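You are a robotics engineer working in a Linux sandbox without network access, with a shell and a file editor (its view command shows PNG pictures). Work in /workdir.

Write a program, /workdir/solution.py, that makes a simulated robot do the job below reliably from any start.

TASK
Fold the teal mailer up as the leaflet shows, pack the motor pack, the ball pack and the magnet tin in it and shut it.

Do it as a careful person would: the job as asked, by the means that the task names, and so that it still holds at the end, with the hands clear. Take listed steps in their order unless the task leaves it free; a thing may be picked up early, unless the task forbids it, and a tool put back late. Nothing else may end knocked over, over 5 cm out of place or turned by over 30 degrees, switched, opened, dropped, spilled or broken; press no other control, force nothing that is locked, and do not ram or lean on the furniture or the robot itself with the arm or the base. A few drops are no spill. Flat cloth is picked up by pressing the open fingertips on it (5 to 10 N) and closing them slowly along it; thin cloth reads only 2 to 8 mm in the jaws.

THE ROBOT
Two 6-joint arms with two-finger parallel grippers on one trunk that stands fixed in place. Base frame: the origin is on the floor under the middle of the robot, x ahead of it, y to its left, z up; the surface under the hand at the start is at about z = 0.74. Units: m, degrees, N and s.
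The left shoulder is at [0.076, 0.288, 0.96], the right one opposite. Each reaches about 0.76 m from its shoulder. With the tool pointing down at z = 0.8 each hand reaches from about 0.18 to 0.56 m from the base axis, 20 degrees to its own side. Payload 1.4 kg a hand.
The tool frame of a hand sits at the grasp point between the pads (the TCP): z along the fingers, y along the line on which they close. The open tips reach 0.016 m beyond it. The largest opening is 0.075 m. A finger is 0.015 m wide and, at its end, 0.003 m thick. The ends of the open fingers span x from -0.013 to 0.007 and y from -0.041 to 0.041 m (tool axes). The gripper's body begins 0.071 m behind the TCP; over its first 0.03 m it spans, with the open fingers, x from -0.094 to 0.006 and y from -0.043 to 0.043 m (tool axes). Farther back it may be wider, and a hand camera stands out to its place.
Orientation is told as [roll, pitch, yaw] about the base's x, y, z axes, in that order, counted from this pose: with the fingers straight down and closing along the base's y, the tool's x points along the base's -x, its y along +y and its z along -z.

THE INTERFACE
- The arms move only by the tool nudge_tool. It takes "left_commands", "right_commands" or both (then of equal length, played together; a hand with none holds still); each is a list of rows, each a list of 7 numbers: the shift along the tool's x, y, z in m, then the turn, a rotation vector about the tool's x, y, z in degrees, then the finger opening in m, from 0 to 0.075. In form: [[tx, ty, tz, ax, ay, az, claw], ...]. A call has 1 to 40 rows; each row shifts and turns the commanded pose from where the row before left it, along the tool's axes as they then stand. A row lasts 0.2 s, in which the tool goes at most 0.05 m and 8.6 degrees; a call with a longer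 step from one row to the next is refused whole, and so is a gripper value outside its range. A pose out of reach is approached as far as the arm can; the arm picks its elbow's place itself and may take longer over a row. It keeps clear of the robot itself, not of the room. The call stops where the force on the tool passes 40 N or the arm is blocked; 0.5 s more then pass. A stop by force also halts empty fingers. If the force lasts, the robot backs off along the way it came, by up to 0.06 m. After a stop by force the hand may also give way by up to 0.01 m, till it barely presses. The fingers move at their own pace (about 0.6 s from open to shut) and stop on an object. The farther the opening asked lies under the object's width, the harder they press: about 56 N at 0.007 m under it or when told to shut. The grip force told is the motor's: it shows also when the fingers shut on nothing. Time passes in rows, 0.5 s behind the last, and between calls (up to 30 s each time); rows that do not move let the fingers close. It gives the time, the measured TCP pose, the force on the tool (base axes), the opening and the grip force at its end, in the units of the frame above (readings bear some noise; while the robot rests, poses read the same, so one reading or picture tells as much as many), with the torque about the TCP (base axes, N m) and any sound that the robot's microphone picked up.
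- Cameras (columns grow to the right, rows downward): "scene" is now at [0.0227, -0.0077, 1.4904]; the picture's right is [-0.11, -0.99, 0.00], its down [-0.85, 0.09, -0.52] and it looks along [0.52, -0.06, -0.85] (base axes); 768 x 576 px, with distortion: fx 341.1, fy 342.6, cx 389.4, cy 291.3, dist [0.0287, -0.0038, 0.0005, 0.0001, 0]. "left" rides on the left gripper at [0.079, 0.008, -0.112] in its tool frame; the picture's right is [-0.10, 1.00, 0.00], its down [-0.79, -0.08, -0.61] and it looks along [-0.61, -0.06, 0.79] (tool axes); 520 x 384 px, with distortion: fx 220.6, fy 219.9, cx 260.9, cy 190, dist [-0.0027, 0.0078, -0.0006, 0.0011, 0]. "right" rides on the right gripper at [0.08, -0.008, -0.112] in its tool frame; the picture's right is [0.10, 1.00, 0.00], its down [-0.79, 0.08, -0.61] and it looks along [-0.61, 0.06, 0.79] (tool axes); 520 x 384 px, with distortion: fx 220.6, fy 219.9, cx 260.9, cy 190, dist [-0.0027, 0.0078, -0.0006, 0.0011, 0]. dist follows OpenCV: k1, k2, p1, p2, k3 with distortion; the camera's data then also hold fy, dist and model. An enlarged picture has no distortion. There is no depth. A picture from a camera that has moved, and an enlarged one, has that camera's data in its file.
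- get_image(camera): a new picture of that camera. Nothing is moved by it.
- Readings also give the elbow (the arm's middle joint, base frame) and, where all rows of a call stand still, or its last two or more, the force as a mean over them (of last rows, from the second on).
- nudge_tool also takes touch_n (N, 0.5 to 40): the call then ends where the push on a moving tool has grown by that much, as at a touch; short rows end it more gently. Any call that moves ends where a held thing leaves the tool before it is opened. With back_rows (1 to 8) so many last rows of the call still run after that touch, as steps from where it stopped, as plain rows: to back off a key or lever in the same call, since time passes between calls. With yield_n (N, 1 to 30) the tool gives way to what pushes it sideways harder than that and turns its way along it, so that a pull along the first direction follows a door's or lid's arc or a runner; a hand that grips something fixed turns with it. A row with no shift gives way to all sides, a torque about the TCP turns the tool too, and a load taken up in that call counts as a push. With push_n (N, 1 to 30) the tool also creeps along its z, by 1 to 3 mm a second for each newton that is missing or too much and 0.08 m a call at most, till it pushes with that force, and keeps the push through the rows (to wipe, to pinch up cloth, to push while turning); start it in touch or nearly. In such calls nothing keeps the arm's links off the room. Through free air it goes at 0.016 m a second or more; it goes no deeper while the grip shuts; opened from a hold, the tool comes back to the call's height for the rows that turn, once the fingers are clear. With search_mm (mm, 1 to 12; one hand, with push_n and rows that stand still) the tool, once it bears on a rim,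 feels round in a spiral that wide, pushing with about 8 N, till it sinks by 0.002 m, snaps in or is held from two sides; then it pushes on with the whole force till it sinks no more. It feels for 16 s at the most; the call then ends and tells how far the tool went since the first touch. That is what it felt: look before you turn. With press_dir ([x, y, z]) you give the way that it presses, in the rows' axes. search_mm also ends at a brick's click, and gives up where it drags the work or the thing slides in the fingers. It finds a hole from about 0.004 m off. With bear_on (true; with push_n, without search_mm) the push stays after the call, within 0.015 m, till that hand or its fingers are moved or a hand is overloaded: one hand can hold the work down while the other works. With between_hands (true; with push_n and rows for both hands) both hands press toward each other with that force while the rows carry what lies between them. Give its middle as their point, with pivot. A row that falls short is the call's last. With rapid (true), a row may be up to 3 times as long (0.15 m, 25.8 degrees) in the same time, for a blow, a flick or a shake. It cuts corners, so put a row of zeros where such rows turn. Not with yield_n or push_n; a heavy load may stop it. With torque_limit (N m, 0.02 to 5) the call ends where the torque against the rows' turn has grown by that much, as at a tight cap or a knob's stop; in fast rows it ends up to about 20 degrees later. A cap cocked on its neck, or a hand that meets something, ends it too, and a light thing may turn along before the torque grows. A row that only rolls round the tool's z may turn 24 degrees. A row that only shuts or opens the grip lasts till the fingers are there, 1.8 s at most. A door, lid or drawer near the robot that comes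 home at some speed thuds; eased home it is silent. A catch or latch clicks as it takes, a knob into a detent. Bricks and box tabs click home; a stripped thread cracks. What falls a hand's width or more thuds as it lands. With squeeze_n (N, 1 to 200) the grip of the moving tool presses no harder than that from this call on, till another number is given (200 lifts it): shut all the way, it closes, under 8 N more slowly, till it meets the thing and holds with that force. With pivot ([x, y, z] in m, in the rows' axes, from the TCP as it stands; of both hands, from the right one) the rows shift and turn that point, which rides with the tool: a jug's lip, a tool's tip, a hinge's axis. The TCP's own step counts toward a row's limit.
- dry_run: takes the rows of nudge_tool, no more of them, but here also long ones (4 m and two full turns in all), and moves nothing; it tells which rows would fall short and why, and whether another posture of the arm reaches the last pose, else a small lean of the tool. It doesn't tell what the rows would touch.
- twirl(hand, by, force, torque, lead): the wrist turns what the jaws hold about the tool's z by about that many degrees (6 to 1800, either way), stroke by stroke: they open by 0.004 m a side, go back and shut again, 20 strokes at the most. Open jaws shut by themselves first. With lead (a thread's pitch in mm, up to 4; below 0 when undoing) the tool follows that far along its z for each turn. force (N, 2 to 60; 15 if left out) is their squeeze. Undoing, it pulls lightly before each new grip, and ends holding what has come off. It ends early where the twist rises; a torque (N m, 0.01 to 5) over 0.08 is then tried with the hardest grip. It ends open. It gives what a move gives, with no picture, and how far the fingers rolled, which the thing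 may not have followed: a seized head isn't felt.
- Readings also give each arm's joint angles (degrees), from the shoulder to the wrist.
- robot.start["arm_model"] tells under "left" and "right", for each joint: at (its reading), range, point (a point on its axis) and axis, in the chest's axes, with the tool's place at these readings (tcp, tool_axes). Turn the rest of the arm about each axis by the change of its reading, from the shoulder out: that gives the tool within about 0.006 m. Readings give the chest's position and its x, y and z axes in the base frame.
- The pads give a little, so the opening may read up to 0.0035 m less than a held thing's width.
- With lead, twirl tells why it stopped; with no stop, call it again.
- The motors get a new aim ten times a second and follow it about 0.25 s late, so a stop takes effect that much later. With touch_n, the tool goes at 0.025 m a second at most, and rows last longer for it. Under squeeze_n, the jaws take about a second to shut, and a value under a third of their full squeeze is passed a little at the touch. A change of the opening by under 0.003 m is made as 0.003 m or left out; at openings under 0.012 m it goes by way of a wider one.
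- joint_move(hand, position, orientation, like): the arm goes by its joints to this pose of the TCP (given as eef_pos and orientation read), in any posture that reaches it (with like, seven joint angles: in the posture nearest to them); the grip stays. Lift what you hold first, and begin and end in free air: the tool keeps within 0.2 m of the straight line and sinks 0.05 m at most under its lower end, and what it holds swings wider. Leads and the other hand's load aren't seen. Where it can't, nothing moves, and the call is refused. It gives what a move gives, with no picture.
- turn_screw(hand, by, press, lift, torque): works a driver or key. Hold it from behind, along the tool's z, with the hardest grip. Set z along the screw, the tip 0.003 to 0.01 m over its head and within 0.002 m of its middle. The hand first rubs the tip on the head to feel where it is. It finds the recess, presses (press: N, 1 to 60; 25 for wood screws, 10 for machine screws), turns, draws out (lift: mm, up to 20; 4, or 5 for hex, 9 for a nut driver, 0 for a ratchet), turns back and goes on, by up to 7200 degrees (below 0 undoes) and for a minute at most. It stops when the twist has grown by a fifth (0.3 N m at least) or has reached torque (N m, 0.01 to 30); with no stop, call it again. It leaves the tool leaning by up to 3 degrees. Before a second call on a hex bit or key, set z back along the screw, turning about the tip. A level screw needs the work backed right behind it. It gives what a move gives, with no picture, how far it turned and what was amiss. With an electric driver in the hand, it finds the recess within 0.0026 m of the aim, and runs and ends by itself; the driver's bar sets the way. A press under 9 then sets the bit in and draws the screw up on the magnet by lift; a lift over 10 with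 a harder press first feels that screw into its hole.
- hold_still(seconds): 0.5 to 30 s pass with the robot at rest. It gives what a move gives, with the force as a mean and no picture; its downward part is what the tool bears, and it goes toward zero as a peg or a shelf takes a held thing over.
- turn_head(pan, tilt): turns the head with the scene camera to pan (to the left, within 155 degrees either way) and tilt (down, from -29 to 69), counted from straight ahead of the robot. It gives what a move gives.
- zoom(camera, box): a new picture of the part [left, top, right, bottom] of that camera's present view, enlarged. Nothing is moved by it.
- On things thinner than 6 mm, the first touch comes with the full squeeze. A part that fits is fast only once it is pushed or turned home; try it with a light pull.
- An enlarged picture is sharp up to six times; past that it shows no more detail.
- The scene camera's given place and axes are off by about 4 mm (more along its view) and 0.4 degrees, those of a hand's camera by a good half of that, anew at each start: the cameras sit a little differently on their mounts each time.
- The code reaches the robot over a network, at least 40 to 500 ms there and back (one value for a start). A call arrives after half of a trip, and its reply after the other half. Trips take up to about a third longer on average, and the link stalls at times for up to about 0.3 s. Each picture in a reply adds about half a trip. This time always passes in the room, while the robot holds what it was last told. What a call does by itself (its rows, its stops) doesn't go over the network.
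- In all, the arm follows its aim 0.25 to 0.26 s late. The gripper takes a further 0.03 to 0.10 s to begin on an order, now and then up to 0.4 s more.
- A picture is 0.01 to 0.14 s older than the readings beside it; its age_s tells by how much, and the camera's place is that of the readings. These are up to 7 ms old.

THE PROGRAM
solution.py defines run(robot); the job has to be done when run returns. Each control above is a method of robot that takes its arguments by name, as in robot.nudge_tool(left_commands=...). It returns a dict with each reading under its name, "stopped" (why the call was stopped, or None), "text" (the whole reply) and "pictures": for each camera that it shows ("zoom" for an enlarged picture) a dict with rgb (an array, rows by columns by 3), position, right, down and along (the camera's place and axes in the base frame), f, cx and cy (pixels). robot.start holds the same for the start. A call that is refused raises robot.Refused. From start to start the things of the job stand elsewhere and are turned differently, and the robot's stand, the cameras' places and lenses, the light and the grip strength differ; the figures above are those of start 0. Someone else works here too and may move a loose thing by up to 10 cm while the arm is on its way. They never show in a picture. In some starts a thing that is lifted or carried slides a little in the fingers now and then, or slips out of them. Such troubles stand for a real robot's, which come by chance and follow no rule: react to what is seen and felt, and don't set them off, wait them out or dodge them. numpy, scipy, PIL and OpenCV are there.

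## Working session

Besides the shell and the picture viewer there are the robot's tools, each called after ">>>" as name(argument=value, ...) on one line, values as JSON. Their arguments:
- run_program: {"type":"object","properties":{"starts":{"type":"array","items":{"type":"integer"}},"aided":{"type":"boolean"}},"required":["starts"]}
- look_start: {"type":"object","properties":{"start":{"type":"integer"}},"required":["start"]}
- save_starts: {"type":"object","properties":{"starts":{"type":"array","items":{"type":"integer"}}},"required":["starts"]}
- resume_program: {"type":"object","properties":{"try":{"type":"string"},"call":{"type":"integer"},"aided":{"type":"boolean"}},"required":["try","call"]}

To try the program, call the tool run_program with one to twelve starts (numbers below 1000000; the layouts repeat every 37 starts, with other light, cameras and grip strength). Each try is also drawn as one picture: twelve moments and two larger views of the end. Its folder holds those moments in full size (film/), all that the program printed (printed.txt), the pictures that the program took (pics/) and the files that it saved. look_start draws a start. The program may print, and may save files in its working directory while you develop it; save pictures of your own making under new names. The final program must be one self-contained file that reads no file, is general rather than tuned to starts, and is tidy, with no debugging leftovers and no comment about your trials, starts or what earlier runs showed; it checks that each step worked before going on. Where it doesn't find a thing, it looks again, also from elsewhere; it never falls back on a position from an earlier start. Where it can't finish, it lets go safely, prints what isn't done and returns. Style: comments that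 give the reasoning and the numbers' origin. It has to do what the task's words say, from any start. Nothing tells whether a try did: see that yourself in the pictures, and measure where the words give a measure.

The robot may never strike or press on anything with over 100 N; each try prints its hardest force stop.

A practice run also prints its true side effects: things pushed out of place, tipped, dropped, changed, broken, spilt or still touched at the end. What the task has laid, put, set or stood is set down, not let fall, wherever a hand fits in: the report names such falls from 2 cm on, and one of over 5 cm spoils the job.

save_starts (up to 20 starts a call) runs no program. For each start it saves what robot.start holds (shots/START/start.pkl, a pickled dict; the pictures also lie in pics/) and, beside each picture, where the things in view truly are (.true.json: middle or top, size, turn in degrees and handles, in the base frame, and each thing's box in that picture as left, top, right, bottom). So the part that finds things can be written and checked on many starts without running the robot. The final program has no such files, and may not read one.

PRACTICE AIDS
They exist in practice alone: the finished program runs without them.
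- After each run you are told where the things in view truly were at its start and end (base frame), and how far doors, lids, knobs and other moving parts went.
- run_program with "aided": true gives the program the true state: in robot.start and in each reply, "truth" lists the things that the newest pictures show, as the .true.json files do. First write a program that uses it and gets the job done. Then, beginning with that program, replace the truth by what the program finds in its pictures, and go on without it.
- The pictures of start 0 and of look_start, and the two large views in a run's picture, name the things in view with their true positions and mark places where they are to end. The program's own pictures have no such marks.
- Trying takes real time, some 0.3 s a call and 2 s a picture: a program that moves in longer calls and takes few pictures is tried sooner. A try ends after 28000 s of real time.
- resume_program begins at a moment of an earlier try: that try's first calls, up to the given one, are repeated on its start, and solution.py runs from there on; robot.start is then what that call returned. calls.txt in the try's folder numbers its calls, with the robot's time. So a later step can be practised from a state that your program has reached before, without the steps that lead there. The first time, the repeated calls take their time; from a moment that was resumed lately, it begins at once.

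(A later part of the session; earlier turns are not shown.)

>>> run_program(starts=[37,40,41,46,48,49,50,51,53,54,55,57], aided=true)

```text
start 37: the program ran to its end; ended at 720 s after 300 calls; force stops 0; side effects: none; picture: runs/082_start37/film.png
truly, at the start (base frame, m): teal mailer middle [0.476, -0.097, 0.741], turned -110.0 degrees; motor pack middle [0.436, 0.158, 0.749], turned -73.0 degrees; teal mailer inside top [0.48, -0.098, 0.743], turned -110.0 degrees; ball pack middle [0.551, 0.199, 0.748], turned -28.0 degrees; magnet tin middle [0.491, -0.429, 0.748], turned 140.0 degrees; teal mailer right front ear middle [0.356, -0.18, 0.741], turned to -0.0 degrees (shut 90.0, open 0.0); teal mailer right outer wall middle [0.432, -0.219, 0.741], turned to -0.0 degrees (shut 90.0, open 0.0); teal mailer right wall top middle [0.42, -0.252, 0.741], turned to 0.0 degrees (shut 90.0, open 0.0); teal mailer right inner wall middle [0.408, -0.284, 0.741], turned to 0.0 degrees (shut 90.0, open 0.0); teal mailer front wall middle [0.396, -0.068, 0.741], turned to 0.0 degrees (shut 90.0, open 0.0); teal mailer right back ear middle [0.515, -0.237, 0.741], turned to 0.0 degrees (shut 90.0, open 0.0); teal mailer back wall middle [0.556, -0.126, 0.741], turned to -0.0 degrees (shut 90.0, open 0.0); teal mailer left front ear middle [0.437, 0.043, 0.741], turned to -0.0 degrees (shut 90.0, open 0.0); teal mailer right lid wing middle [0.598, -0.258, 0.741], turned to 0.0 degrees (shut 90.0, open 0.0); teal mailer left outer wall middle [0.52, 0.025, 0.741], turned to -0.0 degrees (shut 90.0, open 0.0); teal mailer lid middle [0.635, -0.154, 0.741], turned to -0.0 degrees (shut 90.0, open 0.0)
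truly, at the end (base frame, m): teal mailer middle [0.393, -0.001, 0.741], turned -90.0 degrees; ball pack middle [0.391, -0.049, 0.751], turned -1.0 degrees; teal mailer right wall top middle [0.393, -0.096, 0.805], turned to 81.1 degrees (shut 90.0, open 0.0); teal mailer left wall top middle [0.393, 0.094, 0.805], turned to 80.6 degrees (shut 90.0, open 0.0); teal mailer right outer wall middle [0.393, -0.099, 0.773], turned to 89.6 degrees (shut 90.0, open 0.0); teal mailer left outer wall middle [0.393, 0.098, 0.773], turned to 89.6 degrees (shut 90.0, open 0.0); teal mailer right front ear middle [0.362, -0.096, 0.772], turned to 89.5 degrees (shut 90.0, open 0.0); teal mailer right inner wall middle [0.393, -0.092, 0.775], turned to 98.1 degrees (shut 90.0, open 0.0); teal mailer right lid wing middle [0.394, -0.088, 0.779], turned to 89.9 degrees (shut 90.0, open 0.0); teal mailer left front ear middle [0.363, 0.094, 0.772], turned to 89.5 degrees (shut 90.0, open 0.0); teal mailer left inner wall middle [0.393, 0.091, 0.775], turned to 98.7 degrees (shut 90.0, open 0.0); teal mailer left lid wing middle [0.394, 0.086, 0.779], turned to 91.0 degrees (shut 90.0, open 0.0); teal mailer lid middle [0.393, -0.001, 0.803], turned to 90.9 degrees (shut 90.0, open 0.0); teal mailer tuck flap middle [0.342, -0.001, 0.772], turned to 88.7 degrees (shut 90.0, open 0.0); teal mailer front wall middle [0.339, -0.001, 0.773], turned to 89.2 degrees (shut 90.0, open 0.0); teal mailer back wall middle [0.446, -0.001, 0.773], turned to 91.2 degrees (shut 90.0, open 0.0)
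truly, parts that move: teal mailer right front ear turns from 90 (shut) to 0 (open) degrees: -0 at the start, -35.5 to 151.9 on the way, 89.5 at the end; teal mailer right outer wall turns from 90 (shut) to 0 (open) degrees: -0 at the start, -0.1 to 90 on the way, 89.6 at the end; teal mailer right wall top turns from 90 (shut) to 0 (open) degrees: 0 at the start, -0.2 to 98.2 on the way, 81.1 at the end; teal mailer right inner wall turns from 90 (shut) to 0 (open) degrees: 0 at the start, -0.1 to 109 on the way, 98.1 at the end; teal mailer front wall turns from 90 (shut) to 0 (open) degrees: 0 at the start, -3 to 150.3 on the way, 89.2 at the end; teal mailer right back ear turns from 90 (shut) to 0 (open) degrees: 0 at the start, -43 to 147.9 on the way, 89.5 at the end; teal mailer back wall turns from 90 (shut) to 0 (open) degrees: -0 at the start, -0 to 151.9 on the way, 91.2 at the end; teal mailer left front ear turns from 90 (shut) to 0 (open) degrees: -0 at the start, -35.5 to 148.2 on the way, 89.5 at the end
DONE

start 40: the program ran to its end; ended at 750 s after 314 calls; force stops 0; side effects: none; picture: runs/082_start40/film.png
truly, at the start (base frame, m): teal mailer middle [0.462, -0.077, 0.741], turned -118.0 degrees; motor pack middle [0.397, 0.244, 0.749], turned -112.0 degrees; teal mailer inside top [0.465, -0.079, 0.743], turned -118.0 degrees; ball pack middle [0.487, 0.226, 0.748], turned 96.0 degrees; magnet tin middle [0.431, -0.411, 0.748], turned 149.0 degrees; teal mailer right front ear middle [0.332, -0.142, 0.741], turned to -0.0 degrees (shut 90.0, open 0.0); teal mailer left front ear middle [0.443, 0.068, 0.741], turned to -0.0 degrees (shut 90.0, open 0.0); teal mailer right outer wall middle [0.401, -0.192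, 0.741], turned to -0.0 degrees (shut 90.0, open 0.0); teal mailer right wall top middle [0.384, -0.222, 0.741], turned to 0.0 degrees (shut 90.0, open 0.0); teal mailer right inner wall middle [0.368, -0.253, 0.741], turned to 0.0 degrees (shut 90.0, open 0.0); teal mailer front wall middle [0.386, -0.037, 0.741], turned to 0.0 degrees (shut 90.0, open 0.0); teal mailer right back ear middle [0.48, -0.221, 0.741], turned to 0.0 degrees (shut 90.0, open 0.0); teal mailer left outer wall middle [0.523, 0.038, 0.741], turned to -0.0 degrees (shut 90.0, open 0.0); teal mailer left wall top middle [0.539, 0.069, 0.741], turned to 0.0 degrees (shut 90.0, open 0.0); teal mailer left inner wall middle [0.555, 0.099, 0.741], turned to 0.0 degrees (shut 90.0, open 0.0); teal mailer back wall middle [0.537, -0.117, 0.741], turned to -0.0 degrees (shut 90.0, open 0.0)
truly, at the end (base frame, m): teal mailer middle [0.389, 0.005, 0.741], turned -90.0 degrees; ball pack middle [0.39, -0.044, 0.751], turned -179.0 degrees; teal mailer right wall top middle [0.39, -0.09, 0.805], turned to 82.1 degrees (shut 90.0, open 0.0); teal mailer left wall top middle [0.389, 0.1, 0.805], turned to 82.4 degrees (shut 90.0, open 0.0); teal mailer right outer wall middle [0.39, -0.094, 0.773], turned to 89.6 degrees (shut 90.0, open 0.0); teal mailer left outer wall middle [0.389, 0.103, 0.773], turned to 89.6 degrees (shut 90.0, open 0.0); teal mailer right front ear middle [0.359, -0.091, 0.772], turned to 89.5 degrees (shut 90.0, open 0.0); teal mailer right inner wall middle [0.39, -0.087, 0.774], turned to 97.2 degrees (shut 90.0, open 0.0); teal mailer right lid wing middle [0.391, -0.082, 0.779], turned to 90.4 degrees (shut 90.0, open 0.0); teal mailer left front ear middle [0.358, 0.1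, 0.772], turned to 89.5 degrees (shut 90.0, open 0.0); teal mailer left inner wall middle [0.389, 0.096, 0.774], turned to 96.9 degrees (shut 90.0, open 0.0); teal mailer left lid wing middle [0.39, 0.091, 0.779], turned to 91.3 degrees (shut 90.0, open 0.0); teal mailer lid middle [0.39, 0.005, 0.802], turned to 91.3 degrees (shut 90.0, open 0.0); teal mailer front wall middle [0.335, 0.004, 0.773], turned to 89.2 degrees (shut 90.0, open 0.0); teal mailer tuck flap middle [0.338, 0.004, 0.772], turned to 88.2 degrees (shut 90.0, open 0.0); teal mailer back wall middle [0.443, 0.005, 0.773], turned to 91.2 degrees (shut 90.0, open 0.0)
truly, parts that move: teal mailer right front ear turns from 90 (shut) to 0 (open) degrees: -0 at the start, -38.7 to 152.6 on the way, 89.5 at the end; teal mailer left front ear turns from 90 (shut) to 0 (open) degrees: -0 at the start, -38.7 to 150.8 on the way, 89.5 at the end; teal mailer right outer wall turns from 90 (shut) to 0 (open) degrees: -0 at the start, -0 to 90 on the way, 89.6 at the end; teal mailer right wall top turns from 90 (shut) to 0 (open) degrees: 0 at the start, -0.3 to 98.1 on the way, 82.1 at the end; teal mailer right inner wall turns from 90 (shut) to 0 (open) degrees: 0 at the start, 0 to 109.5 on the way, 97.2 at the end; teal mailer front wall turns from 90 (shut) to 0 (open) degrees: 0 at the start, 0 to 151 on the way, 89.2 at the end; teal mailer right back ear turns from 90 (shut) to 0 (open) degrees: 0 at the start, -57.3 to 145.2 on the way, 89.5 at the end; teal mailer left outer wall turns from 90 (shut) to 0 (open) degrees: -0 at the start, -0 to 90.2 on the way, 89.6 at the end
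DONE

start 41: the program ran to its end; ended at 841 s after 333 calls; force stops 0; side effects: none; picture: runs/082_start41/film.png
truly, at the start (base frame, m): teal mailer middle [0.412, -0.024, 0.741], turned -104.0 degrees; motor pack middle [0.461, 0.246, 0.749], turned 147.0 degrees; teal mailer inside top [0.416, -0.025, 0.743], turned -104.0 degrees; ball pack middle [0.581, 0.216, 0.748], turned -151.0 degrees; magnet tin middle [0.507, -0.452, 0.748], turned -129.0 degrees; teal mailer left front ear middle [0.359, 0.111, 0.741], turned to -0.0 degrees (shut 90.0, open 0.0); teal mailer front wall middle [0.33, -0.004, 0.741], turned to 0.0 degrees (shut 90.0, open 0.0); teal mailer left outer wall middle [0.443, 0.102, 0.741], turned to -0.0 degrees (shut 90.0, open 0.0); teal mailer right front ear middle [0.302, -0.119, 0.741], turned to -0.0 degrees (shut 90.0, open 0.0); teal mailer left wall top middle [0.452, 0.136, 0.741], turned to 0.0 degrees (shut 90.0, open 0.0); teal mailer right wall top middle [0.373, -0.184, 0.741], turned to 0.0 degrees (shut 90.0, open 0.0); teal mailer right inner wall middle [0.365, -0.217, 0.741], turned to 0.0 degrees (shut 90.0, open 0.0); teal mailer right outer wall middle [0.381, -0.15, 0.741], turned to -0.0 degrees (shut 90.0, open 0.0); teal mailer left inner wall middle [0.46, 0.169, 0.741], turned to 0.0 degrees (shut 90.0, open 0.0); teal mailer left back ear middle [0.522, 0.071, 0.741], turned to 0.0 degrees (shut 90.0, open 0.0); teal mailer right back ear middle [0.466, -0.16, 0.741], turned to 0.0 degrees (shut 90.0, open 0.0)
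truly, at the end (base frame, m): teal mailer middle [0.387, 0.003, 0.741], turned -90.0 degrees; ball pack middle [0.387, -0.047, 0.751], turned 179.0 degrees; teal mailer left wall top middle [0.387, 0.098, 0.805], turned to 82.0 degrees (shut 90.0, open 0.0); teal mailer right wall top middle [0.388, -0.092, 0.805], turned to 82.7 degrees (shut 90.0, open 0.0); teal mailer left outer wall middle [0.387, 0.102, 0.773], turned to 89.6 degrees (shut 90.0, open 0.0); teal mailer right outer wall middle [0.388, -0.095, 0.773], turned to 89.6 degrees (shut 90.0, open 0.0); teal mailer left inner wall middle [0.387, 0.094, 0.774], turned to 97.3 degrees (shut 90.0, open 0.0); teal mailer left front ear middle [0.356, 0.098, 0.772], turned to 89.5 degrees (shut 90.0, open 0.0); teal mailer left lid wing middle [0.388, 0.09, 0.779], turned to 91.0 degrees (shut 90.0, open 0.0); teal mailer right front ear middle [0.357, -0.092, 0.772], turned to 89.5 degrees (shut 90.0, open 0.0); teal mailer right inner wall middle [0.388, -0.088, 0.774], turned to 96.6 degrees (shut 90.0, open 0.0); teal mailer right lid wing middle [0.389, -0.084, 0.779], turned to 89.7 degrees (shut 90.0, open 0.0); teal mailer lid middle [0.388, 0.003, 0.802], turned to 91.3 degrees (shut 90.0, open 0.0); teal mailer front wall middle [0.333, 0.003, 0.773], turned to 89.2 degrees (shut 90.0, open 0.0); teal mailer tuck flap middle [0.336, 0.003, 0.772], turned to 88.3 degrees (shut 90.0, open 0.0); teal mailer back wall middle [0.441, 0.003, 0.773], turned to 91.2 degrees (shut 90.0, open 0.0)
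truly, parts that move: teal mailer left front ear turns from 90 (shut) to 0 (open) degrees: -0 at the start, -46 to 149.3 on the way, 89.5 at the end; teal mailer front wall turns from 90 (shut) to 0 (open) degrees: 0 at the start, -1 to 152.9 on the way, 89.2 at the end; teal mailer left outer wall turns from 90 (shut) to 0 (open) degrees: -0 at the start, -0.3 to 90 on the way, 89.6 at the end; teal mailer right front ear turns from 90 (shut) to 0 (open) degrees: -0 at the start, -46 to 145.6 on the way, 89.5 at the end; teal mailer left wall top turns from 90 (shut) to 0 (open) degrees: 0 at the start, -0.7 to 98.8 on the way, 82 at the end; teal mailer right wall top turns from 90 (shut) to 0 (open) degrees: 0 at the start, -0.4 to 98.2 on the way, 82.7 at the end; teal mailer right inner wall turns from 90 (shut) to 0 (open) degrees: 0 at the start, 0 to 106.4 on the way, 96.6 at the end; teal mailer right outer wall turns from 90 (shut) to 0 (open) degrees: -0 at the start, -0.1 to 89.8 on the way, 89.6 at the end
Trying to pack the ball pack: the ball pack cannot be reached
Trying to pack the ball pack: the ball pack cannot be reached
DONE

start 46: the program ran to its end; ended at 740 s after 316 calls; force stops 0; side effects: none; picture: runs/082_start46/film.png
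truly, at the start (base frame, m): teal mailer middle [0.421, -0.079, 0.741], turned -132.0 degrees; motor pack middle [0.365, 0.208, 0.749], turned 6.0 degrees; teal mailer inside top [0.424, -0.082, 0.743], turned -132.0 degrees; ball pack middle [0.513, 0.239, 0.748], turned -109.0 degrees; magnet tin middle [0.422, -0.421, 0.748], turned -165.0 degrees; teal mailer right front ear middle [0.279, -0.112, 0.741], turned to 0.0 degrees (shut 90.0, open 0.0); teal mailer right outer wall middle [0.334, -0.176, 0.741], turned to 0.0 degrees (shut 90.0, open 0.0); teal mailer right wall top middle [0.311, -0.202, 0.741], turned to -0.0 degrees (shut 90.0, open 0.0); teal mailer right inner wall middle [0.288, -0.228, 0.741], turned to -0.0 degrees (shut 90.0, open 0.0); teal mailer front wall middle [0.357, -0.022, 0.741], turned to 0.0 degrees (shut 90.0, open 0.0); teal mailer right back ear middle [0.405, -0.224, 0.741], turned to -0.0 degrees (shut 90.0, open 0.0); teal mailer left front ear middle [0.437, 0.066, 0.741], turned to -0.0 degrees (shut 90.0, open 0.0); teal mailer back wall middle [0.485, -0.136, 0.741], turned to -0.0 degrees (shut 90.0, open 0.0); teal mailer right lid wing middle [0.474, -0.274, 0.741], turned to 0.0 degrees (shut 90.0, open 0.0); teal mailer left outer wall middle [0.507, 0.018, 0.741], turned to 0.0 degrees (shut 90.0, open 0.0); teal mailer left wall top middle [0.531, 0.044, 0.741], turned to 0.0 degrees (shut 90.0, open 0.0)
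truly, at the end (base frame, m): teal mailer middle [0.379, 0.002, 0.741], turned -90.0 degrees; ball pack middle [0.379, -0.047, 0.751], turned 0.0 degrees; teal mailer right wall top middle [0.379, -0.093, 0.805], turned to 81.4 degrees (shut 90.0, open 0.0); teal mailer left wall top middle [0.38, 0.097, 0.805], turned to 80.8 degrees (shut 90.0, open 0.0); teal mailer right outer wall middle [0.379, -0.097, 0.773], turned to 89.6 degrees (shut 90.0, open 0.0); teal mailer left outer wall middle [0.38, 0.1, 0.773], turned to 89.6 degrees (shut 90.0, open 0.0); teal mailer right inner wall middle [0.379, -0.09, 0.775], turned to 97.9 degrees (shut 90.0, open 0.0); teal mailer left inner wall middle [0.38, 0.093, 0.775], turned to 98.4 degrees (shut 90.0, open 0.0); teal mailer left front ear middle [0.349, 0.097, 0.772], turned to 89.5 degrees (shut 90.0, open 0.0); teal mailer right front ear middle [0.348, -0.093, 0.772], turned to 89.5 degrees (shut 90.0, open 0.0); teal mailer right lid wing middle [0.38, -0.085, 0.779], turned to 91.1 degrees (shut 90.0, open 0.0); teal mailer left lid wing middle [0.381, 0.088, 0.779], turned to 90.8 degrees (shut 90.0, open 0.0); teal mailer lid middle [0.38, 0.002, 0.802], turned to 91.3 degrees (shut 90.0, open 0.0); teal mailer front wall middle [0.325, 0.002, 0.773], turned to 89.2 degrees (shut 90.0, open 0.0); teal mailer tuck flap middle [0.328, 0.002, 0.772], turned to 88.3 degrees (shut 90.0, open 0.0); teal mailer back wall middle [0.433, 0.002, 0.773], turned to 91.2 degrees (shut 90.0, open 0.0)
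truly, parts that move: teal mailer right front ear turns from 90 (shut) to 0 (open) degrees: 0 at the start, -43 to 148.1 on the way, 89.5 at the end; teal mailer right outer wall turns from 90 (shut) to 0 (open) degrees: 0 at the start, -0.1 to 89.8 on the way, 89.6 at the end; teal mailer right wall top turns from 90 (shut) to 0 (open) degrees: -0 at the start, -0.4 to 98.4 on the way, 81.4 at the end; teal mailer right inner wall turns from 90 (shut) to 0 (open) degrees: -0 at the start, -0 to 102.2 on the way, 97.9 at the end; teal mailer front wall turns from 90 (shut) to 0 (open) degrees: 0 at the start, 0 to 152.1 on the way, 89.2 at the end; teal mailer right back ear turns from 90 (shut) to 0 (open) degrees: -0 at the start, -56.7 to 147.9 on the way, 89.5 at the end; teal mailer left front ear turns from 90 (shut) to 0 (open) degrees: -0 at the start, -43 to 149.3 on the way, 89.5 at the end; teal mailer back wall turns from 90 (shut) to 0 (open) degrees: -0 at the start, -0 to 155.7 on the way, 91.2 at the end
DONE

start 48: the program ran to its end; ended at 717 s after 303 calls; force stops 0; side effects: none; picture: runs/082_start48/film.png
truly, at the start (base frame, m): teal mailer middle [0.454, -0.161, 0.741], turned -97.0 degrees; motor pack middle [0.444, 0.244, 0.749], turned -64.0 degrees; teal mailer inside top [0.458, -0.161, 0.743], turned -97.0 degrees; ball pack middle [0.583, 0.295, 0.748], turned 151.0 degrees; magnet tin middle [0.511, -0.415, 0.748], turned -178.0 degrees; teal mailer front wall middle [0.369, -0.151, 0.741], turned to 0.0 degrees (shut 90.0, open 0.0); teal mailer right front ear middle [0.357, -0.269, 0.741], turned to -0.0 degrees (shut 90.0, open 0.0); teal mailer left front ear middle [0.384, -0.033, 0.741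], turned to -0.0 degrees (shut 90.0, open 0.0); teal mailer right outer wall middle [0.439, -0.29, 0.741], turned to -0.0 degrees (shut 90.0, open 0.0); teal mailer left outer wall middle [0.469, -0.032, 0.741], turned to -0.0 degrees (shut 90.0, open 0.0); teal mailer left inner wall middle [0.477, 0.037, 0.741], turned to 0.0 degrees (shut 90.0, open 0.0); teal mailer left wall top middle [0.473, 0.003, 0.741], turned to 0.0 degrees (shut 90.0, open 0.0); teal mailer right wall top middle [0.435, -0.325, 0.741], turned to 0.0 degrees (shut 90.0, open 0.0); teal mailer back wall middle [0.539, -0.171, 0.741], turned to -0.0 degrees (shut 90.0, open 0.0); teal mailer right inner wall middle [0.431, -0.359, 0.741], turned to 0.0 degrees (shut 90.0, open 0.0); teal mailer right back ear middle [0.524, -0.289, 0.741], turned to 0.0 degrees (shut 90.0, open 0.0)
truly, at the end (base frame, m): teal mailer middle [0.39, 0.001, 0.741], turned -89.0 degrees; ball pack middle [0.391, -0.049, 0.751], turned -179.0 degrees; teal mailer left wall top middle [0.389, 0.097, 0.805], turned to 81.7 degrees (shut 90.0, open 0.0); teal mailer right wall top middle [0.392, -0.094, 0.805], turned to 80.5 degrees (shut 90.0, open 0.0); teal mailer left outer wall middle [0.389, 0.1, 0.773], turned to 89.6 degrees (shut 90.0, open 0.0); teal mailer right outer wall middle [0.392, -0.097, 0.773], turned to 89.6 degrees (shut 90.0, open 0.0); teal mailer left front ear middle [0.359, 0.096, 0.772], turned to 89.5 degrees (shut 90.0, open 0.0); teal mailer left inner wall middle [0.389, 0.093, 0.775], turned to 97.6 degrees (shut 90.0, open 0.0); teal mailer left lid wing middle [0.39, 0.088, 0.779], turned to 90.4 degrees (shut 90.0, open 0.0); teal mailer right front ear middle [0.361, -0.094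, 0.772], turned to 89.5 degrees (shut 90.0, open 0.0); teal mailer right inner wall middle [0.391, -0.09, 0.775], turned to 98.8 degrees (shut 90.0, open 0.0); teal mailer right lid wing middle [0.393, -0.086, 0.779], turned to 89.1 degrees (shut 90.0, open 0.0); teal mailer lid middle [0.391, 0.001, 0.802], turned to 91.3 degrees (shut 90.0, open 0.0); teal mailer front wall middle [0.336, 0.001, 0.773], turned to 89.2 degrees (shut 90.0, open 0.0); teal mailer tuck flap middle [0.339, 0.001, 0.772], turned to 88.3 degrees (shut 90.0, open 0.0); teal mailer back wall middle [0.444, 0.002, 0.773], turned to 91.2 degrees (shut 90.0, open 0.0)
truly, parts that move: teal mailer front wall turns from 90 (shut) to 0 (open) degrees: 0 at the start, -1.9 to 148.6 on the way, 89.2 at the end; teal mailer right front ear turns from 90 (shut) to 0 (open) degrees: -0 at the start, -28.3 to 151.1 on the way, 89.5 at the end; teal mailer left front ear turns from 90 (shut) to 0 (open) degrees: -0 at the start, -28.3 to 152.2 on the way, 89.5 at the end; teal mailer right outer wall turns from 90 (shut) to 0 (open) degrees: -0 at the start, -0 to 90.1 on the way, 89.6 at the end; teal mailer left outer wall turns from 90 (shut) to 0 (open) degrees: -0 at the start, -0.2 to 90.2 on the way, 89.6 at the end; teal mailer left inner wall turns from 90 (shut) to 0 (open) degrees: 0 at the start, 0 to 109.8 on the way, 97.6 at the end; teal mailer left wall top turns from 90 (shut) to 0 (open) degrees: 0 at the start, -0.8 to 98.8 on the way, 81.7 at the end; teal mailer right wall top turns from 90 (shut) to 0 (open) degrees: 0 at the start, -0.3 to 98.5 on the way, 80.5 at the end
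DONE

start 49: the program ran to its end; ended at 798 s after 312 calls; force stops 0; side effects: none; picture: runs/082_start49/film.png
truly, at the start (base frame, m): teal mailer middle [0.35, -0.079, 0.741], turned -61.0 degrees; motor pack middle [0.351, 0.332, 0.749], turned 130.0 degrees; teal mailer inside top [0.354, -0.077, 0.743], turned -61.0 degrees; ball pack middle [0.485, 0.259, 0.748], turned -81.0 degrees; magnet tin middle [0.426, -0.404, 0.748], turned -65.0 degrees; teal mailer right front ear middle [0.335, -0.223, 0.741], turned to -0.0 degrees (shut 90.0, open 0.0); teal mailer right outer wall middle [0.414, -0.192, 0.741], turned to -0.0 degrees (shut 90.0, open 0.0); teal mailer right wall top middle [0.431, -0.222, 0.741], turned to 0.0 degrees (shut 90.0, open 0.0); teal mailer front wall middle [0.276, -0.121, 0.741], turned to 0.0 degrees (shut 90.0, open 0.0); teal mailer left back ear middle [0.365, 0.066, 0.741], turned to 0.0 degrees (shut 90.0, open 0.0); teal mailer left wall top middle [0.269, 0.065, 0.741], turned to 0.0 degrees (shut 90.0, open 0.0); teal mailer left inner wall middle [0.252, 0.095, 0.741], turned to 0.0 degrees (shut 90.0, open 0.0); teal mailer right inner wall middle [0.448, -0.252, 0.741], turned to 0.0 degrees (shut 90.0, open 0.0); teal mailer left outer wall middle [0.286, 0.034, 0.741], turned to -0.0 degrees (shut 90.0, open 0.0); teal mailer right back ear middle [0.482, -0.141, 0.741], turned to 0.0 degrees (shut 90.0, open 0.0); teal mailer left lid wing middle [0.444, 0.101, 0.741], turned to 0.0 degrees (shut 90.0, open 0.0)
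truly, at the end (base frame, m): teal mailer middle [0.387, 0.002, 0.741], turned -90.0 degrees; ball pack middle [0.387, -0.049, 0.751], turned 0.0 degrees; teal mailer right wall top middle [0.388, -0.094, 0.805], turned to 83.1 degrees (shut 90.0, open 0.0); teal mailer left wall top middle [0.387, 0.097, 0.805], turned to 82.7 degrees (shut 90.0, open 0.0); teal mailer right outer wall middle [0.388, -0.097, 0.773], turned to 89.6 degrees (shut 90.0, open 0.0); teal mailer left outer wall middle [0.387, 0.1, 0.773], turned to 89.6 degrees (shut 90.0, open 0.0); teal mailer right front ear middle [0.357, -0.094, 0.772], turned to 89.5 degrees (shut 90.0, open 0.0); teal mailer right lid wing middle [0.389, -0.086, 0.779], turned to 89.1 degrees (shut 90.0, open 0.0); teal mailer left front ear middle [0.356, 0.097, 0.772], turned to 89.5 degrees (shut 90.0, open 0.0); teal mailer right inner wall middle [0.388, -0.09, 0.774], turned to 96.2 degrees (shut 90.0, open 0.0); teal mailer left inner wall middle [0.387, 0.093, 0.774], turned to 96.6 degrees (shut 90.0, open 0.0); teal mailer left lid wing middle [0.388, 0.088, 0.779], turned to 91.2 degrees (shut 90.0, open 0.0); teal mailer lid middle [0.387, 0.002, 0.802], turned to 91.3 degrees (shut 90.0, open 0.0); teal mailer front wall middle [0.333, 0.001, 0.773], turned to 89.2 degrees (shut 90.0, open 0.0); teal mailer tuck flap middle [0.336, 0.001, 0.772], turned to 88.3 degrees (shut 90.0, open 0.0); teal mailer back wall middle [0.441, 0.002, 0.773], turned to 91.2 degrees (shut 90.0, open 0.0)
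truly, parts that move: teal mailer right front ear turns from 90 (shut) to 0 (open) degrees: -0 at the start, -33.1 to 153.2 on the way, 89.5 at the end; teal mailer right outer wall turns from 90 (shut) to 0 (open) degrees: -0 at the start, -0.1 to 90.3 on the way, 89.6 at the end; teal mailer right wall top turns from 90 (shut) to 0 (open) degrees: 0 at the start, -0.4 to 98.8 on the way, 83.1 at the end; teal mailer front wall turns from 90 (shut) to 0 (open) degrees: 0 at the start, 0 to 149.7 on the way, 89.2 at the end; teal mailer left back ear turns from 90 (shut) to 0 (open) degrees: 0 at the start, -56 to 148.2 on the way, 89.5 at the end; teal mailer left wall top turns from 90 (shut) to 0 (open) degrees: 0 at the start, -0.9 to 99.2 on the way, 82.7 at the end; teal mailer left inner wall turns from 90 (shut) to 0 (open) degrees: 0 at the start, 0 to 110.3 on the way, 96.6 at the end; teal mailer right inner wall turns from 90 (shut) to 0 (open) degrees: 0 at the start, 0 to 110.1 on the way, 96.2 at the end
DONE

start 50: the program ran to its end; ended at 818 s after 308 calls; force stops 0; side effects: none; picture: runs/082_start50/film.png
truly, at the start (base frame, m): teal mailer middle [0.477, 0.069, 0.741], turned -51.0 degrees; motor pack middle [0.439, 0.361, 0.749], turned 13.0 degrees; teal mailer inside top [0.481, 0.071, 0.743], turned -51.0 degrees; ball pack middle [0.541, 0.446, 0.748], turned -173.0 degrees; magnet tin middle [0.505, -0.257, 0.748], turned 171.0 degrees; teal mailer front wall middle [0.411, 0.016, 0.741], turned to 0.0 degrees (shut 90.0, open 0.0); teal mailer left front ear middle [0.338, 0.109, 0.741], turned to -0.0 degrees (shut 90.0, open 0.0); teal mailer right front ear middle [0.486, -0.076, 0.741],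 turned to -0.0 degrees (shut 90.0, open 0.0); teal mailer left outer wall middle [0.396, 0.171, 0.741], turned to -0.0 degrees (shut 90.0, open 0.0); teal mailer left wall top middle [0.374, 0.198, 0.741], turned to 0.0 degrees (shut 90.0, open 0.0); teal mailer left inner wall middle [0.353, 0.224, 0.741], turned to 0.0 degrees (shut 90.0, open 0.0); teal mailer right outer wall middle [0.559, -0.033, 0.741], turned to -0.0 degrees (shut 90.0, open 0.0); teal mailer right wall top middle [0.58, -0.06, 0.741], turned to 0.0 degrees (shut 90.0, open 0.0); teal mailer back wall middle [0.544, 0.123, 0.741], turned to -0.0 degrees (shut 90.0, open 0.0); teal mailer left back ear middle [0.469, 0.214, 0.741], turned to 0.0 degrees (shut 90.0, open 0.0); teal mailer right inner wall middle [0.602, -0.086, 0.741], turned to 0.0 degrees (shut 90.0, open 0.0)
truly, at the end (base frame, m): teal mailer middle [0.39, 0.003, 0.741], turned -89.0 degrees; ball pack middle [0.389, -0.048, 0.751], turned -179.0 degrees; teal mailer right wall top middle [0.392, -0.092, 0.805], turned to 81.6 degrees (shut 90.0, open 0.0); teal mailer left wall top middle [0.388, 0.098, 0.805], turned to 81.7 degrees (shut 90.0, open 0.0); teal mailer right outer wall middle [0.392, -0.096, 0.773], turned to 89.6 degrees (shut 90.0, open 0.0); teal mailer left outer wall middle [0.388, 0.101, 0.773], turned to 89.6 degrees (shut 90.0, open 0.0); teal mailer right front ear middle [0.361, -0.093, 0.772], turned to 89.5 degrees (shut 90.0, open 0.0); teal mailer right inner wall middle [0.392, -0.089, 0.775], turned to 97.7 degrees (shut 90.0, open 0.0); teal mailer right lid wing middle [0.393, -0.084, 0.779], turned to 90.1 degrees (shut 90.0, open 0.0); teal mailer left inner wall middle [0.388,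 0.094, 0.775], turned to 97.5 degrees (shut 90.0, open 0.0); teal mailer left front ear middle [0.358, 0.097, 0.772], turned to 89.5 degrees (shut 90.0, open 0.0); teal mailer left lid wing middle [0.39, 0.089, 0.779], turned to 91.7 degrees (shut 90.0, open 0.0); teal mailer lid middle [0.39, 0.003, 0.802], turned to 91.3 degrees (shut 90.0, open 0.0); teal mailer front wall middle [0.336, 0.002, 0.773], turned to 89.2 degrees (shut 90.0, open 0.0); teal mailer tuck flap middle [0.339, 0.002, 0.772], turned to 88.3 degrees (shut 90.0, open 0.0); teal mailer back wall middle [0.443, 0.004, 0.773], turned to 91.2 degrees (shut 90.0, open 0.0)
truly, parts that move: teal mailer front wall turns from 90 (shut) to 0 (open) degrees: 0 at the start, -1.1 to 149.8 on the way, 89.2 at the end; teal mailer left front ear turns from 90 (shut) to 0 (open) degrees: -0 at the start, -33.8 to 145.6 on the way, 89.5 at the end; teal mailer right front ear turns from 90 (shut) to 0 (open) degrees: -0 at the start, -33.8 to 149.7 on the way, 89.5 at the end; teal mailer left outer wall turns from 90 (shut) to 0 (open) degrees: -0 at the start, -0.2 to 89.9 on the way, 89.6 at the end; teal mailer left wall top turns from 90 (shut) to 0 (open) degrees: 0 at the start, -0.7 to 98.4 on the way, 81.7 at the end; teal mailer left inner wall turns from 90 (shut) to 0 (open) degrees: 0 at the start, 0 to 108 on the way, 97.5 at the end; teal mailer right outer wall turns from 90 (shut) to 0 (open) degrees: -0 at the start, -0 to 90 on the way, 89.6 at the end; teal mailer right wall top turns from 90 (shut) to 0 (open) degrees: 0 at the start, -0.3 to 98.6 on the way, 81.6 at the end
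Trying to pack the motor pack: the motor pack is not between the fingers
DONE

start 51: the program ran to its end; ended at 778 s after 295 calls; force stops 0; side effects: none; picture: runs/082_start51/film.png
truly, at the start (base frame, m): teal mailer middle [0.439, -0.084, 0.741], turned -82.0 degrees; motor pack middle [0.442, 0.228, 0.749], turned 168.0 degrees; teal mailer inside top [0.443, -0.083, 0.743], turned -82.0 degrees; ball pack middle [0.576, 0.269, 0.748], turned -80.0 degrees; magnet tin middle [0.48, -0.382, 0.748], turned -168.0 degrees; teal mailer front wall middle [0.355, -0.096, 0.741], turned to 0.0 degrees (shut 90.0, open 0.0); teal mailer right front ear middle [0.372, -0.213, 0.741], turned to -0.0 degrees (shut 90.0, open 0.0); teal mailer right outer wall middle [0.457, -0.213, 0.741], turned to -0.0 degrees (shut 90.0, open 0.0); teal mailer left front ear middle [0.34, 0.022, 0.741], turned to -0.0 degrees (shut 90.0, open 0.0); teal mailer right wall top middle [0.462, -0.247, 0.741], turned to 0.0 degrees (shut 90.0, open 0.0); teal mailer right inner wall middle [0.467, -0.281, 0.741], turned to 0.0 degrees (shut 90.0, open 0.0); teal mailer left outer wall middle [0.421, 0.045, 0.741], turned to -0.0 degrees (shut 90.0, open 0.0); teal mailer back wall middle [0.524, -0.072, 0.741], turned to -0.0 degrees (shut 90.0, open 0.0); teal mailer right back ear middle [0.539, -0.19, 0.741], turned to 0.0 degrees (shut 90.0, open 0.0); teal mailer left wall top middle [0.417, 0.079, 0.741], turned to 0.0 degrees (shut 90.0, open 0.0); teal mailer left back ear middle [0.506, 0.045, 0.741], turned to 0.0 degrees (shut 90.0, open 0.0)
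truly, at the end (base frame, m): teal mailer middle [0.393, 0.001, 0.741], turned -90.0 degrees; ball pack middle [0.393, -0.046, 0.751], turned 1.0 degrees; teal mailer right wall top middle [0.393, -0.094, 0.805], turned to 81.6 degrees (shut 90.0, open 0.0); teal mailer left wall top middle [0.392, 0.096, 0.805], turned to 81.7 degrees (shut 90.0, open 0.0); teal mailer right outer wall middle [0.393, -0.097, 0.773], turned to 89.6 degrees (shut 90.0, open 0.0); teal mailer left outer wall middle [0.392, 0.1, 0.773], turned to 89.6 degrees (shut 90.0, open 0.0); teal mailer right front ear middle [0.363, -0.094, 0.772], turned to 89.5 degrees (shut 90.0, open 0.0); teal mailer right inner wall middle [0.393, -0.09, 0.775], turned to 97.7 degrees (shut 90.0, open 0.0); teal mailer left front ear middle [0.361, 0.096, 0.772], turned to 89.5 degrees (shut 90.0, open 0.0); teal mailer right lid wing middle [0.394, -0.086, 0.779], turned to 89.9 degrees (shut 90.0, open 0.0); teal mailer left inner wall middle [0.392, 0.093, 0.775], turned to 97.5 degrees (shut 90.0, open 0.0); teal mailer left lid wing middle [0.393, 0.088, 0.779], turned to 90.7 degrees (shut 90.0, open 0.0); teal mailer lid middle [0.393, 0.001, 0.802], turned to 91.3 degrees (shut 90.0, open 0.0); teal mailer front wall middle [0.338, 0.001, 0.773], turned to 89.2 degrees (shut 90.0, open 0.0); teal mailer tuck flap middle [0.341, 0.001, 0.772], turned to 88.3 degrees (shut 90.0, open 0.0); teal mailer back wall middle [0.446, 0.002, 0.773], turned to 91.2 degrees (shut 90.0, open 0.0)
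truly, parts that move: teal mailer front wall turns from 90 (shut) to 0 (open) degrees: 0 at the start, -1.6 to 151.1 on the way, 89.2 at the end; teal mailer right front ear turns from 90 (shut) to 0 (open) degrees: -0 at the start, -38.9 to 147.1 on the way, 89.5 at the end; teal mailer right outer wall turns from 90 (shut) to 0 (open) degrees: -0 at the start, -0.1 to 89.9 on the way, 89.6 at the end; teal mailer left front ear turns from 90 (shut) to 0 (open) degrees: -0 at the start, -38.9 to 148.7 on the way, 89.5 at the end; teal mailer right wall top turns from 90 (shut) to 0 (open) degrees: 0 at the start, -0.4 to 98.4 on the way, 81.6 at the end; teal mailer right inner wall turns from 90 (shut) to 0 (open) degrees: 0 at the start, 0 to 108.5 on the way, 97.7 at the end; teal mailer left outer wall turns from 90 (shut) to 0 (open) degrees: -0 at the start, -0.1 to 89.8 on the way, 89.6 at the end; teal mailer back wall turns from 90 (shut) to 0 (open) degrees: -0 at the start, -0 to 153.1 on the way, 91.2 at the end
DONE

start 53: the program ran to its end; ended at 826 s after 309 calls; force stops 0; side effects: none; picture: runs/082_start53/film.png
truly, at the start (base frame, m): teal mailer middle [0.42, 0.022, 0.741], turned -75.0 degrees; motor pack middle [0.406, 0.326, 0.749], turned 81.0 degrees; teal mailer inside top [0.424, 0.024, 0.743], turned -75.0 degrees; ball pack middle [0.537, 0.325, 0.748], turned 117.0 degrees; magnet tin middle [0.438, -0.264, 0.748], turned 78.0 degrees; teal mailer left inner wall middle [0.368, 0.215, 0.741], turned to 0.0 degrees (shut 90.0, open 0.0); teal mailer front wall middle [0.338, 0.0, 0.741], turned to 0.0 degrees (shut 90.0, open 0.0); teal mailer left wall top middle [0.377, 0.182, 0.741], turned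 to 0.0 degrees (shut 90.0, open 0.0); teal mailer right front ear middle [0.37, -0.114, 0.741], turned to -0.0 degrees (shut 90.0, open 0.0); teal mailer left outer wall middle [0.386, 0.148, 0.741], turned to -0.0 degrees (shut 90.0, open 0.0); teal mailer left front ear middle [0.308, 0.115, 0.741], turned to -0.0 degrees (shut 90.0, open 0.0); teal mailer left back ear middle [0.47, 0.159, 0.741], turned to 0.0 degrees (shut 90.0, open 0.0); teal mailer right outer wall middle [0.454, -0.103, 0.741], turned to -0.0 degrees (shut 90.0, open 0.0); teal mailer right wall top middle [0.463, -0.137, 0.741], turned to 0.0 degrees (shut 90.0, open 0.0); teal mailer right inner wall middle [0.472, -0.17, 0.741], turned to 0.0 degrees (shut 90.0, open 0.0); teal mailer back wall middle [0.503, 0.045, 0.741], turned to -0.0 degrees (shut 90.0, open 0.0)
truly, at the end (base frame, m): teal mailer middle [0.393, 0.003, 0.741], turned -90.0 degrees; ball pack middle [0.393, -0.047, 0.751], turned 179.0 degrees; teal mailer right wall top middle [0.393, -0.093, 0.805], turned to 82.5 degrees (shut 90.0, open 0.0); teal mailer left wall top middle [0.393, 0.098, 0.805], turned to 83.1 degrees (shut 90.0, open 0.0); teal mailer right outer wall middle [0.393, -0.096, 0.773], turned to 89.6 degrees (shut 90.0, open 0.0); teal mailer left outer wall middle [0.393, 0.101, 0.773], turned to 89.6 degrees (shut 90.0, open 0.0); teal mailer right front ear middle [0.362, -0.093, 0.772], turned to 89.5 degrees (shut 90.0, open 0.0); teal mailer right inner wall middle [0.393, -0.089, 0.774], turned to 96.8 degrees (shut 90.0, open 0.0); teal mailer right lid wing middle [0.394, -0.083, 0.779], turned to 92.2 degrees (shut 90.0, open 0.0); teal mailer left front ear middle [0.362, 0.098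, 0.772], turned to 89.5 degrees (shut 90.0, open 0.0); teal mailer left inner wall middle [0.393, 0.094, 0.774], turned to 96.2 degrees (shut 90.0, open 0.0); teal mailer left lid wing middle [0.394, 0.089, 0.779], turned to 91.6 degrees (shut 90.0, open 0.0); teal mailer lid middle [0.393, 0.003, 0.802], turned to 91.3 degrees (shut 90.0, open 0.0); teal mailer front wall middle [0.338, 0.003, 0.773], turned to 89.2 degrees (shut 90.0, open 0.0); teal mailer tuck flap middle [0.342, 0.003, 0.772], turned to 88.3 degrees (shut 90.0, open 0.0); teal mailer back wall middle [0.446, 0.003, 0.773], turned to 91.2 degrees (shut 90.0, open 0.0)
truly, parts that move: teal mailer left inner wall turns from 90 (shut) to 0 (open) degrees: 0 at the start, 0 to 104.1 on the way, 96.2 at the end; teal mailer front wall turns from 90 (shut) to 0 (open) degrees: 0 at the start, 0 to 151.9 on the way, 89.2 at the end; teal mailer left wall top turns from 90 (shut) to 0 (open) degrees: 0 at the start, -0.7 to 98.3 on the way, 83.1 at the end; teal mailer right front ear turns from 90 (shut) to 0 (open) degrees: -0 at the start, -42.5 to 147.9 on the way, 89.5 at the end; teal mailer left outer wall turns from 90 (shut) to 0 (open) degrees: -0 at the start, -0.1 to 90.1 on the way, 89.6 at the end; teal mailer left front ear turns from 90 (shut) to 0 (open) degrees: -0 at the start, -42.5 to 148.2 on the way, 89.5 at the end; teal mailer left back ear turns from 90 (shut) to 0 (open) degrees: 0 at the start, -55.7 to 147 on the way, 89.5 at the end; teal mailer right outer wall turns from 90 (shut) to 0 (open) degrees: -0 at the start, -0.1 to 90.3 on the way, 89.6 at the end
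DONE

start 54: the program ran to its end; ended at 713 s after 283 calls; force stops 0; side effects: none; picture: runs/082_start54/film.png
truly, at the start (base frame, m): teal mailer middle [0.436, 0.022, 0.741], turned -101.0 degrees; motor pack middle [0.37, 0.366, 0.749], turned -125.0 degrees; teal mailer inside top [0.44, 0.021, 0.743], turned -101.0 degrees; ball pack middle [0.525, 0.332, 0.748], turned 49.0 degrees; magnet tin middle [0.502, -0.205, 0.748], turned 65.0 degrees; teal mailer left front ear middle [0.376, 0.154, 0.741], turned to -0.0 degrees (shut 90.0, open 0.0); teal mailer left inner wall middle [0.473, 0.217, 0.741], turned to 0.0 degrees (shut 90.0, open 0.0); teal mailer left wall top middle [0.467, 0.184, 0.741], turned to 0.0 degrees (shut 90.0, open 0.0); teal mailer left outer wall middle [0.46, 0.149, 0.741], turned to -0.0 degrees (shut 90.0, open 0.0); teal mailer front wall middle [0.352, 0.038, 0.741], turned to 0.0 degrees (shut 90.0, open 0.0); teal mailer right inner wall middle [0.398, -0.174, 0.741], turned to 0.0 degrees (shut 90.0, open 0.0); teal mailer left back ear middle [0.541, 0.122, 0.741], turned to 0.0 degrees (shut 90.0, open 0.0); teal mailer right wall top middle [0.405, -0.14, 0.741], turned to 0.0 degrees (shut 90.0, open 0.0); shirt basket middle [0.715, -0.505, 0.785], turned -180.0 degrees; yellow t-shirt middle [0.724, -0.508, 0.776], its own corners (two of the hem, then the upper outer ends) [[0.72, -0.429, 0.745], [0.728, -0.501, 0.745], [0.626, -0.557, 0.745], [0.801, -0.453, 0.745]], the middle of its top edge [0.702, -0.592, 0.749], 20% lying open; teal mailer back wall middle [0.52, 0.005, 0.741], turned to -0.0 degrees (shut 90.0, open 0.0)
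truly, at the end (base frame, m): teal mailer middle [0.395, -0.002, 0.741], turned -90.0 degrees; ball pack middle [0.393, -0.05, 0.751], turned -1.0 degrees; teal mailer right wall top middle [0.394, -0.097, 0.805], turned to 81.9 degrees (shut 90.0, open 0.0); teal mailer left wall top middle [0.396, 0.093, 0.805], turned to 82.8 degrees (shut 90.0, open 0.0); teal mailer right outer wall middle [0.394, -0.101, 0.773], turned to 89.6 degrees (shut 90.0, open 0.0); teal mailer left outer wall middle [0.396, 0.096, 0.773], turned to 89.6 degrees (shut 90.0, open 0.0); teal mailer right front ear middle [0.364, -0.097, 0.772], turned to 89.5 degrees (shut 90.0, open 0.0); teal mailer right inner wall middle [0.394, -0.094, 0.774], turned to 97.3 degrees (shut 90.0, open 0.0); teal mailer right lid wing middle [0.396, -0.089, 0.779], turned to 90.7 degrees (shut 90.0, open 0.0); teal mailer left front ear middle [0.365, 0.093, 0.772], turned to 89.5 degrees (shut 90.0, open 0.0); teal mailer left inner wall middle [0.396, 0.089, 0.774], turned to 96.5 degrees (shut 90.0, open 0.0); teal mailer left lid wing middle [0.397, 0.085, 0.779], turned to 89.4 degrees (shut 90.0, open 0.0); teal mailer lid middle [0.395, -0.002, 0.802], turned to 91.3 degrees (shut 90.0, open 0.0); teal mailer front wall middle [0.341, -0.002, 0.773], turned to 89.2 degrees (shut 90.0, open 0.0); teal mailer tuck flap middle [0.344, -0.002, 0.772], turned to 88.3 degrees (shut 90.0, open 0.0); teal mailer back wall middle [0.448, -0.003, 0.773], turned to 91.2 degrees (shut 90.0, open 0.0)
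truly, parts that move: teal mailer left front ear turns from 90 (shut) to 0 (open) degrees: -0 at the start, -34.2 to 148.1 on the way, 89.5 at the end; teal mailer left inner wall turns from 90 (shut) to 0 (open) degrees: 0 at the start, 0 to 110.3 on the way, 96.5 at the end; teal mailer left wall top turns from 90 (shut) to 0 (open) degrees: 0 at the start, -0.8 to 98.8 on the way, 82.8 at the end; teal mailer left outer wall turns from 90 (shut) to 0 (open) degrees: -0 at the start, -0.1 to 90.1 on the way, 89.6 at the end; teal mailer front wall turns from 90 (shut) to 0 (open) degrees: 0 at the start, -0.1 to 149.9 on the way, 89.2 at the end; teal mailer right inner wall turns from 90 (shut) to 0 (open) degrees: 0 at the start, 0 to 111.1 on the way, 97.3 at the end; teal mailer left back ear turns from 90 (shut) to 0 (open) degrees: 0 at the start, -52 to 144.4 on the way, 89.5 at the end; teal mailer right wall top turns from 90 (shut) to 0 (open) degrees: 0 at the start, -0.4 to 98.2 on the way, 81.9 at the end
DONE

start 55: the program ran to its end; ended at 797 s after 345 calls; force stops 0; side effects: none; picture: runs/082_start55/film.png
truly, at the start (base frame, m): teal mailer middle [0.463, 0.04, 0.741], turned -119.0 degrees; motor pack middle [0.37, 0.356, 0.749], turned -95.0 degrees; teal mailer inside top [0.467, 0.038, 0.743], turned -119.0 degrees; ball pack middle [0.484, 0.407, 0.748], turned -22.0 degrees; magnet tin middle [0.429, -0.231, 0.748], turned -116.0 degrees; teal mailer left front ear middle [0.447, 0.184, 0.741], turned to -0.0 degrees (shut 90.0, open 0.0); teal mailer front wall middle [0.389, 0.081, 0.741], turned to 0.0 degrees (shut 90.0, open 0.0); teal mailer left outer wall middle [0.526, 0.153, 0.741],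 turned to -0.0 degrees (shut 90.0, open 0.0); teal mailer left wall top middle [0.543, 0.184, 0.741], turned to 0.0 degrees (shut 90.0, open 0.0); teal mailer left inner wall middle [0.56, 0.213, 0.741], turned to 0.0 degrees (shut 90.0, open 0.0); teal mailer right inner wall middle [0.366, -0.134, 0.741], turned to 0.0 degrees (shut 90.0, open 0.0); teal mailer right front ear middle [0.332, -0.023, 0.741], turned to -0.0 degrees (shut 90.0, open 0.0); teal mailer right wall top middle [0.383, -0.105, 0.741], turned to 0.0 degrees (shut 90.0, open 0.0); teal mailer left back ear middle [0.594, 0.102, 0.741], turned to 0.0 degrees (shut 90.0, open 0.0); teal mailer right outer wall middle [0.4, -0.074, 0.741], turned to -0.0 degrees (shut 90.0, open 0.0); teal mailer right back ear middle [0.479, -0.105, 0.741], turned to 0.0 degrees (shut 90.0, open 0.0)
truly, at the end (base frame, m): teal mailer middle [0.381, -0.002, 0.741], turned -90.0 degrees; ball pack middle [0.379, -0.052, 0.751], turned -1.0 degrees; teal mailer right wall top middle [0.38, -0.097, 0.805], turned to 81.5 degrees (shut 90.0, open 0.0); teal mailer left wall top middle [0.381, 0.093, 0.805], turned to 80.6 degrees (shut 90.0, open 0.0); teal mailer right outer wall middle [0.38, -0.101, 0.773], turned to 89.6 degrees (shut 90.0, open 0.0); teal mailer left outer wall middle [0.381, 0.096, 0.773], turned to 89.6 degrees (shut 90.0, open 0.0); teal mailer right front ear middle [0.35, -0.097, 0.772], turned to 89.5 degrees (shut 90.0, open 0.0); teal mailer right inner wall middle [0.38, -0.093, 0.775], turned to 97.8 degrees (shut 90.0, open 0.0); teal mailer right lid wing middle [0.382, -0.089, 0.779], turned to 90.7 degrees (shut 90.0, open 0.0); teal mailer left front ear middle [0.351,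 0.093, 0.772], turned to 89.5 degrees (shut 90.0, open 0.0); teal mailer left inner wall middle [0.381, 0.089, 0.775], turned to 98.7 degrees (shut 90.0, open 0.0); teal mailer left lid wing middle [0.382, 0.085, 0.779], turned to 90.9 degrees (shut 90.0, open 0.0); teal mailer lid middle [0.381, -0.002, 0.802], turned to 91.3 degrees (shut 90.0, open 0.0); teal mailer front wall middle [0.326, -0.002, 0.773], turned to 89.2 degrees (shut 90.0, open 0.0); teal mailer tuck flap middle [0.329, -0.002, 0.772], turned to 88.3 degrees (shut 90.0, open 0.0); teal mailer back wall middle [0.434, -0.002, 0.773], turned to 91.2 degrees (shut 90.0, open 0.0)
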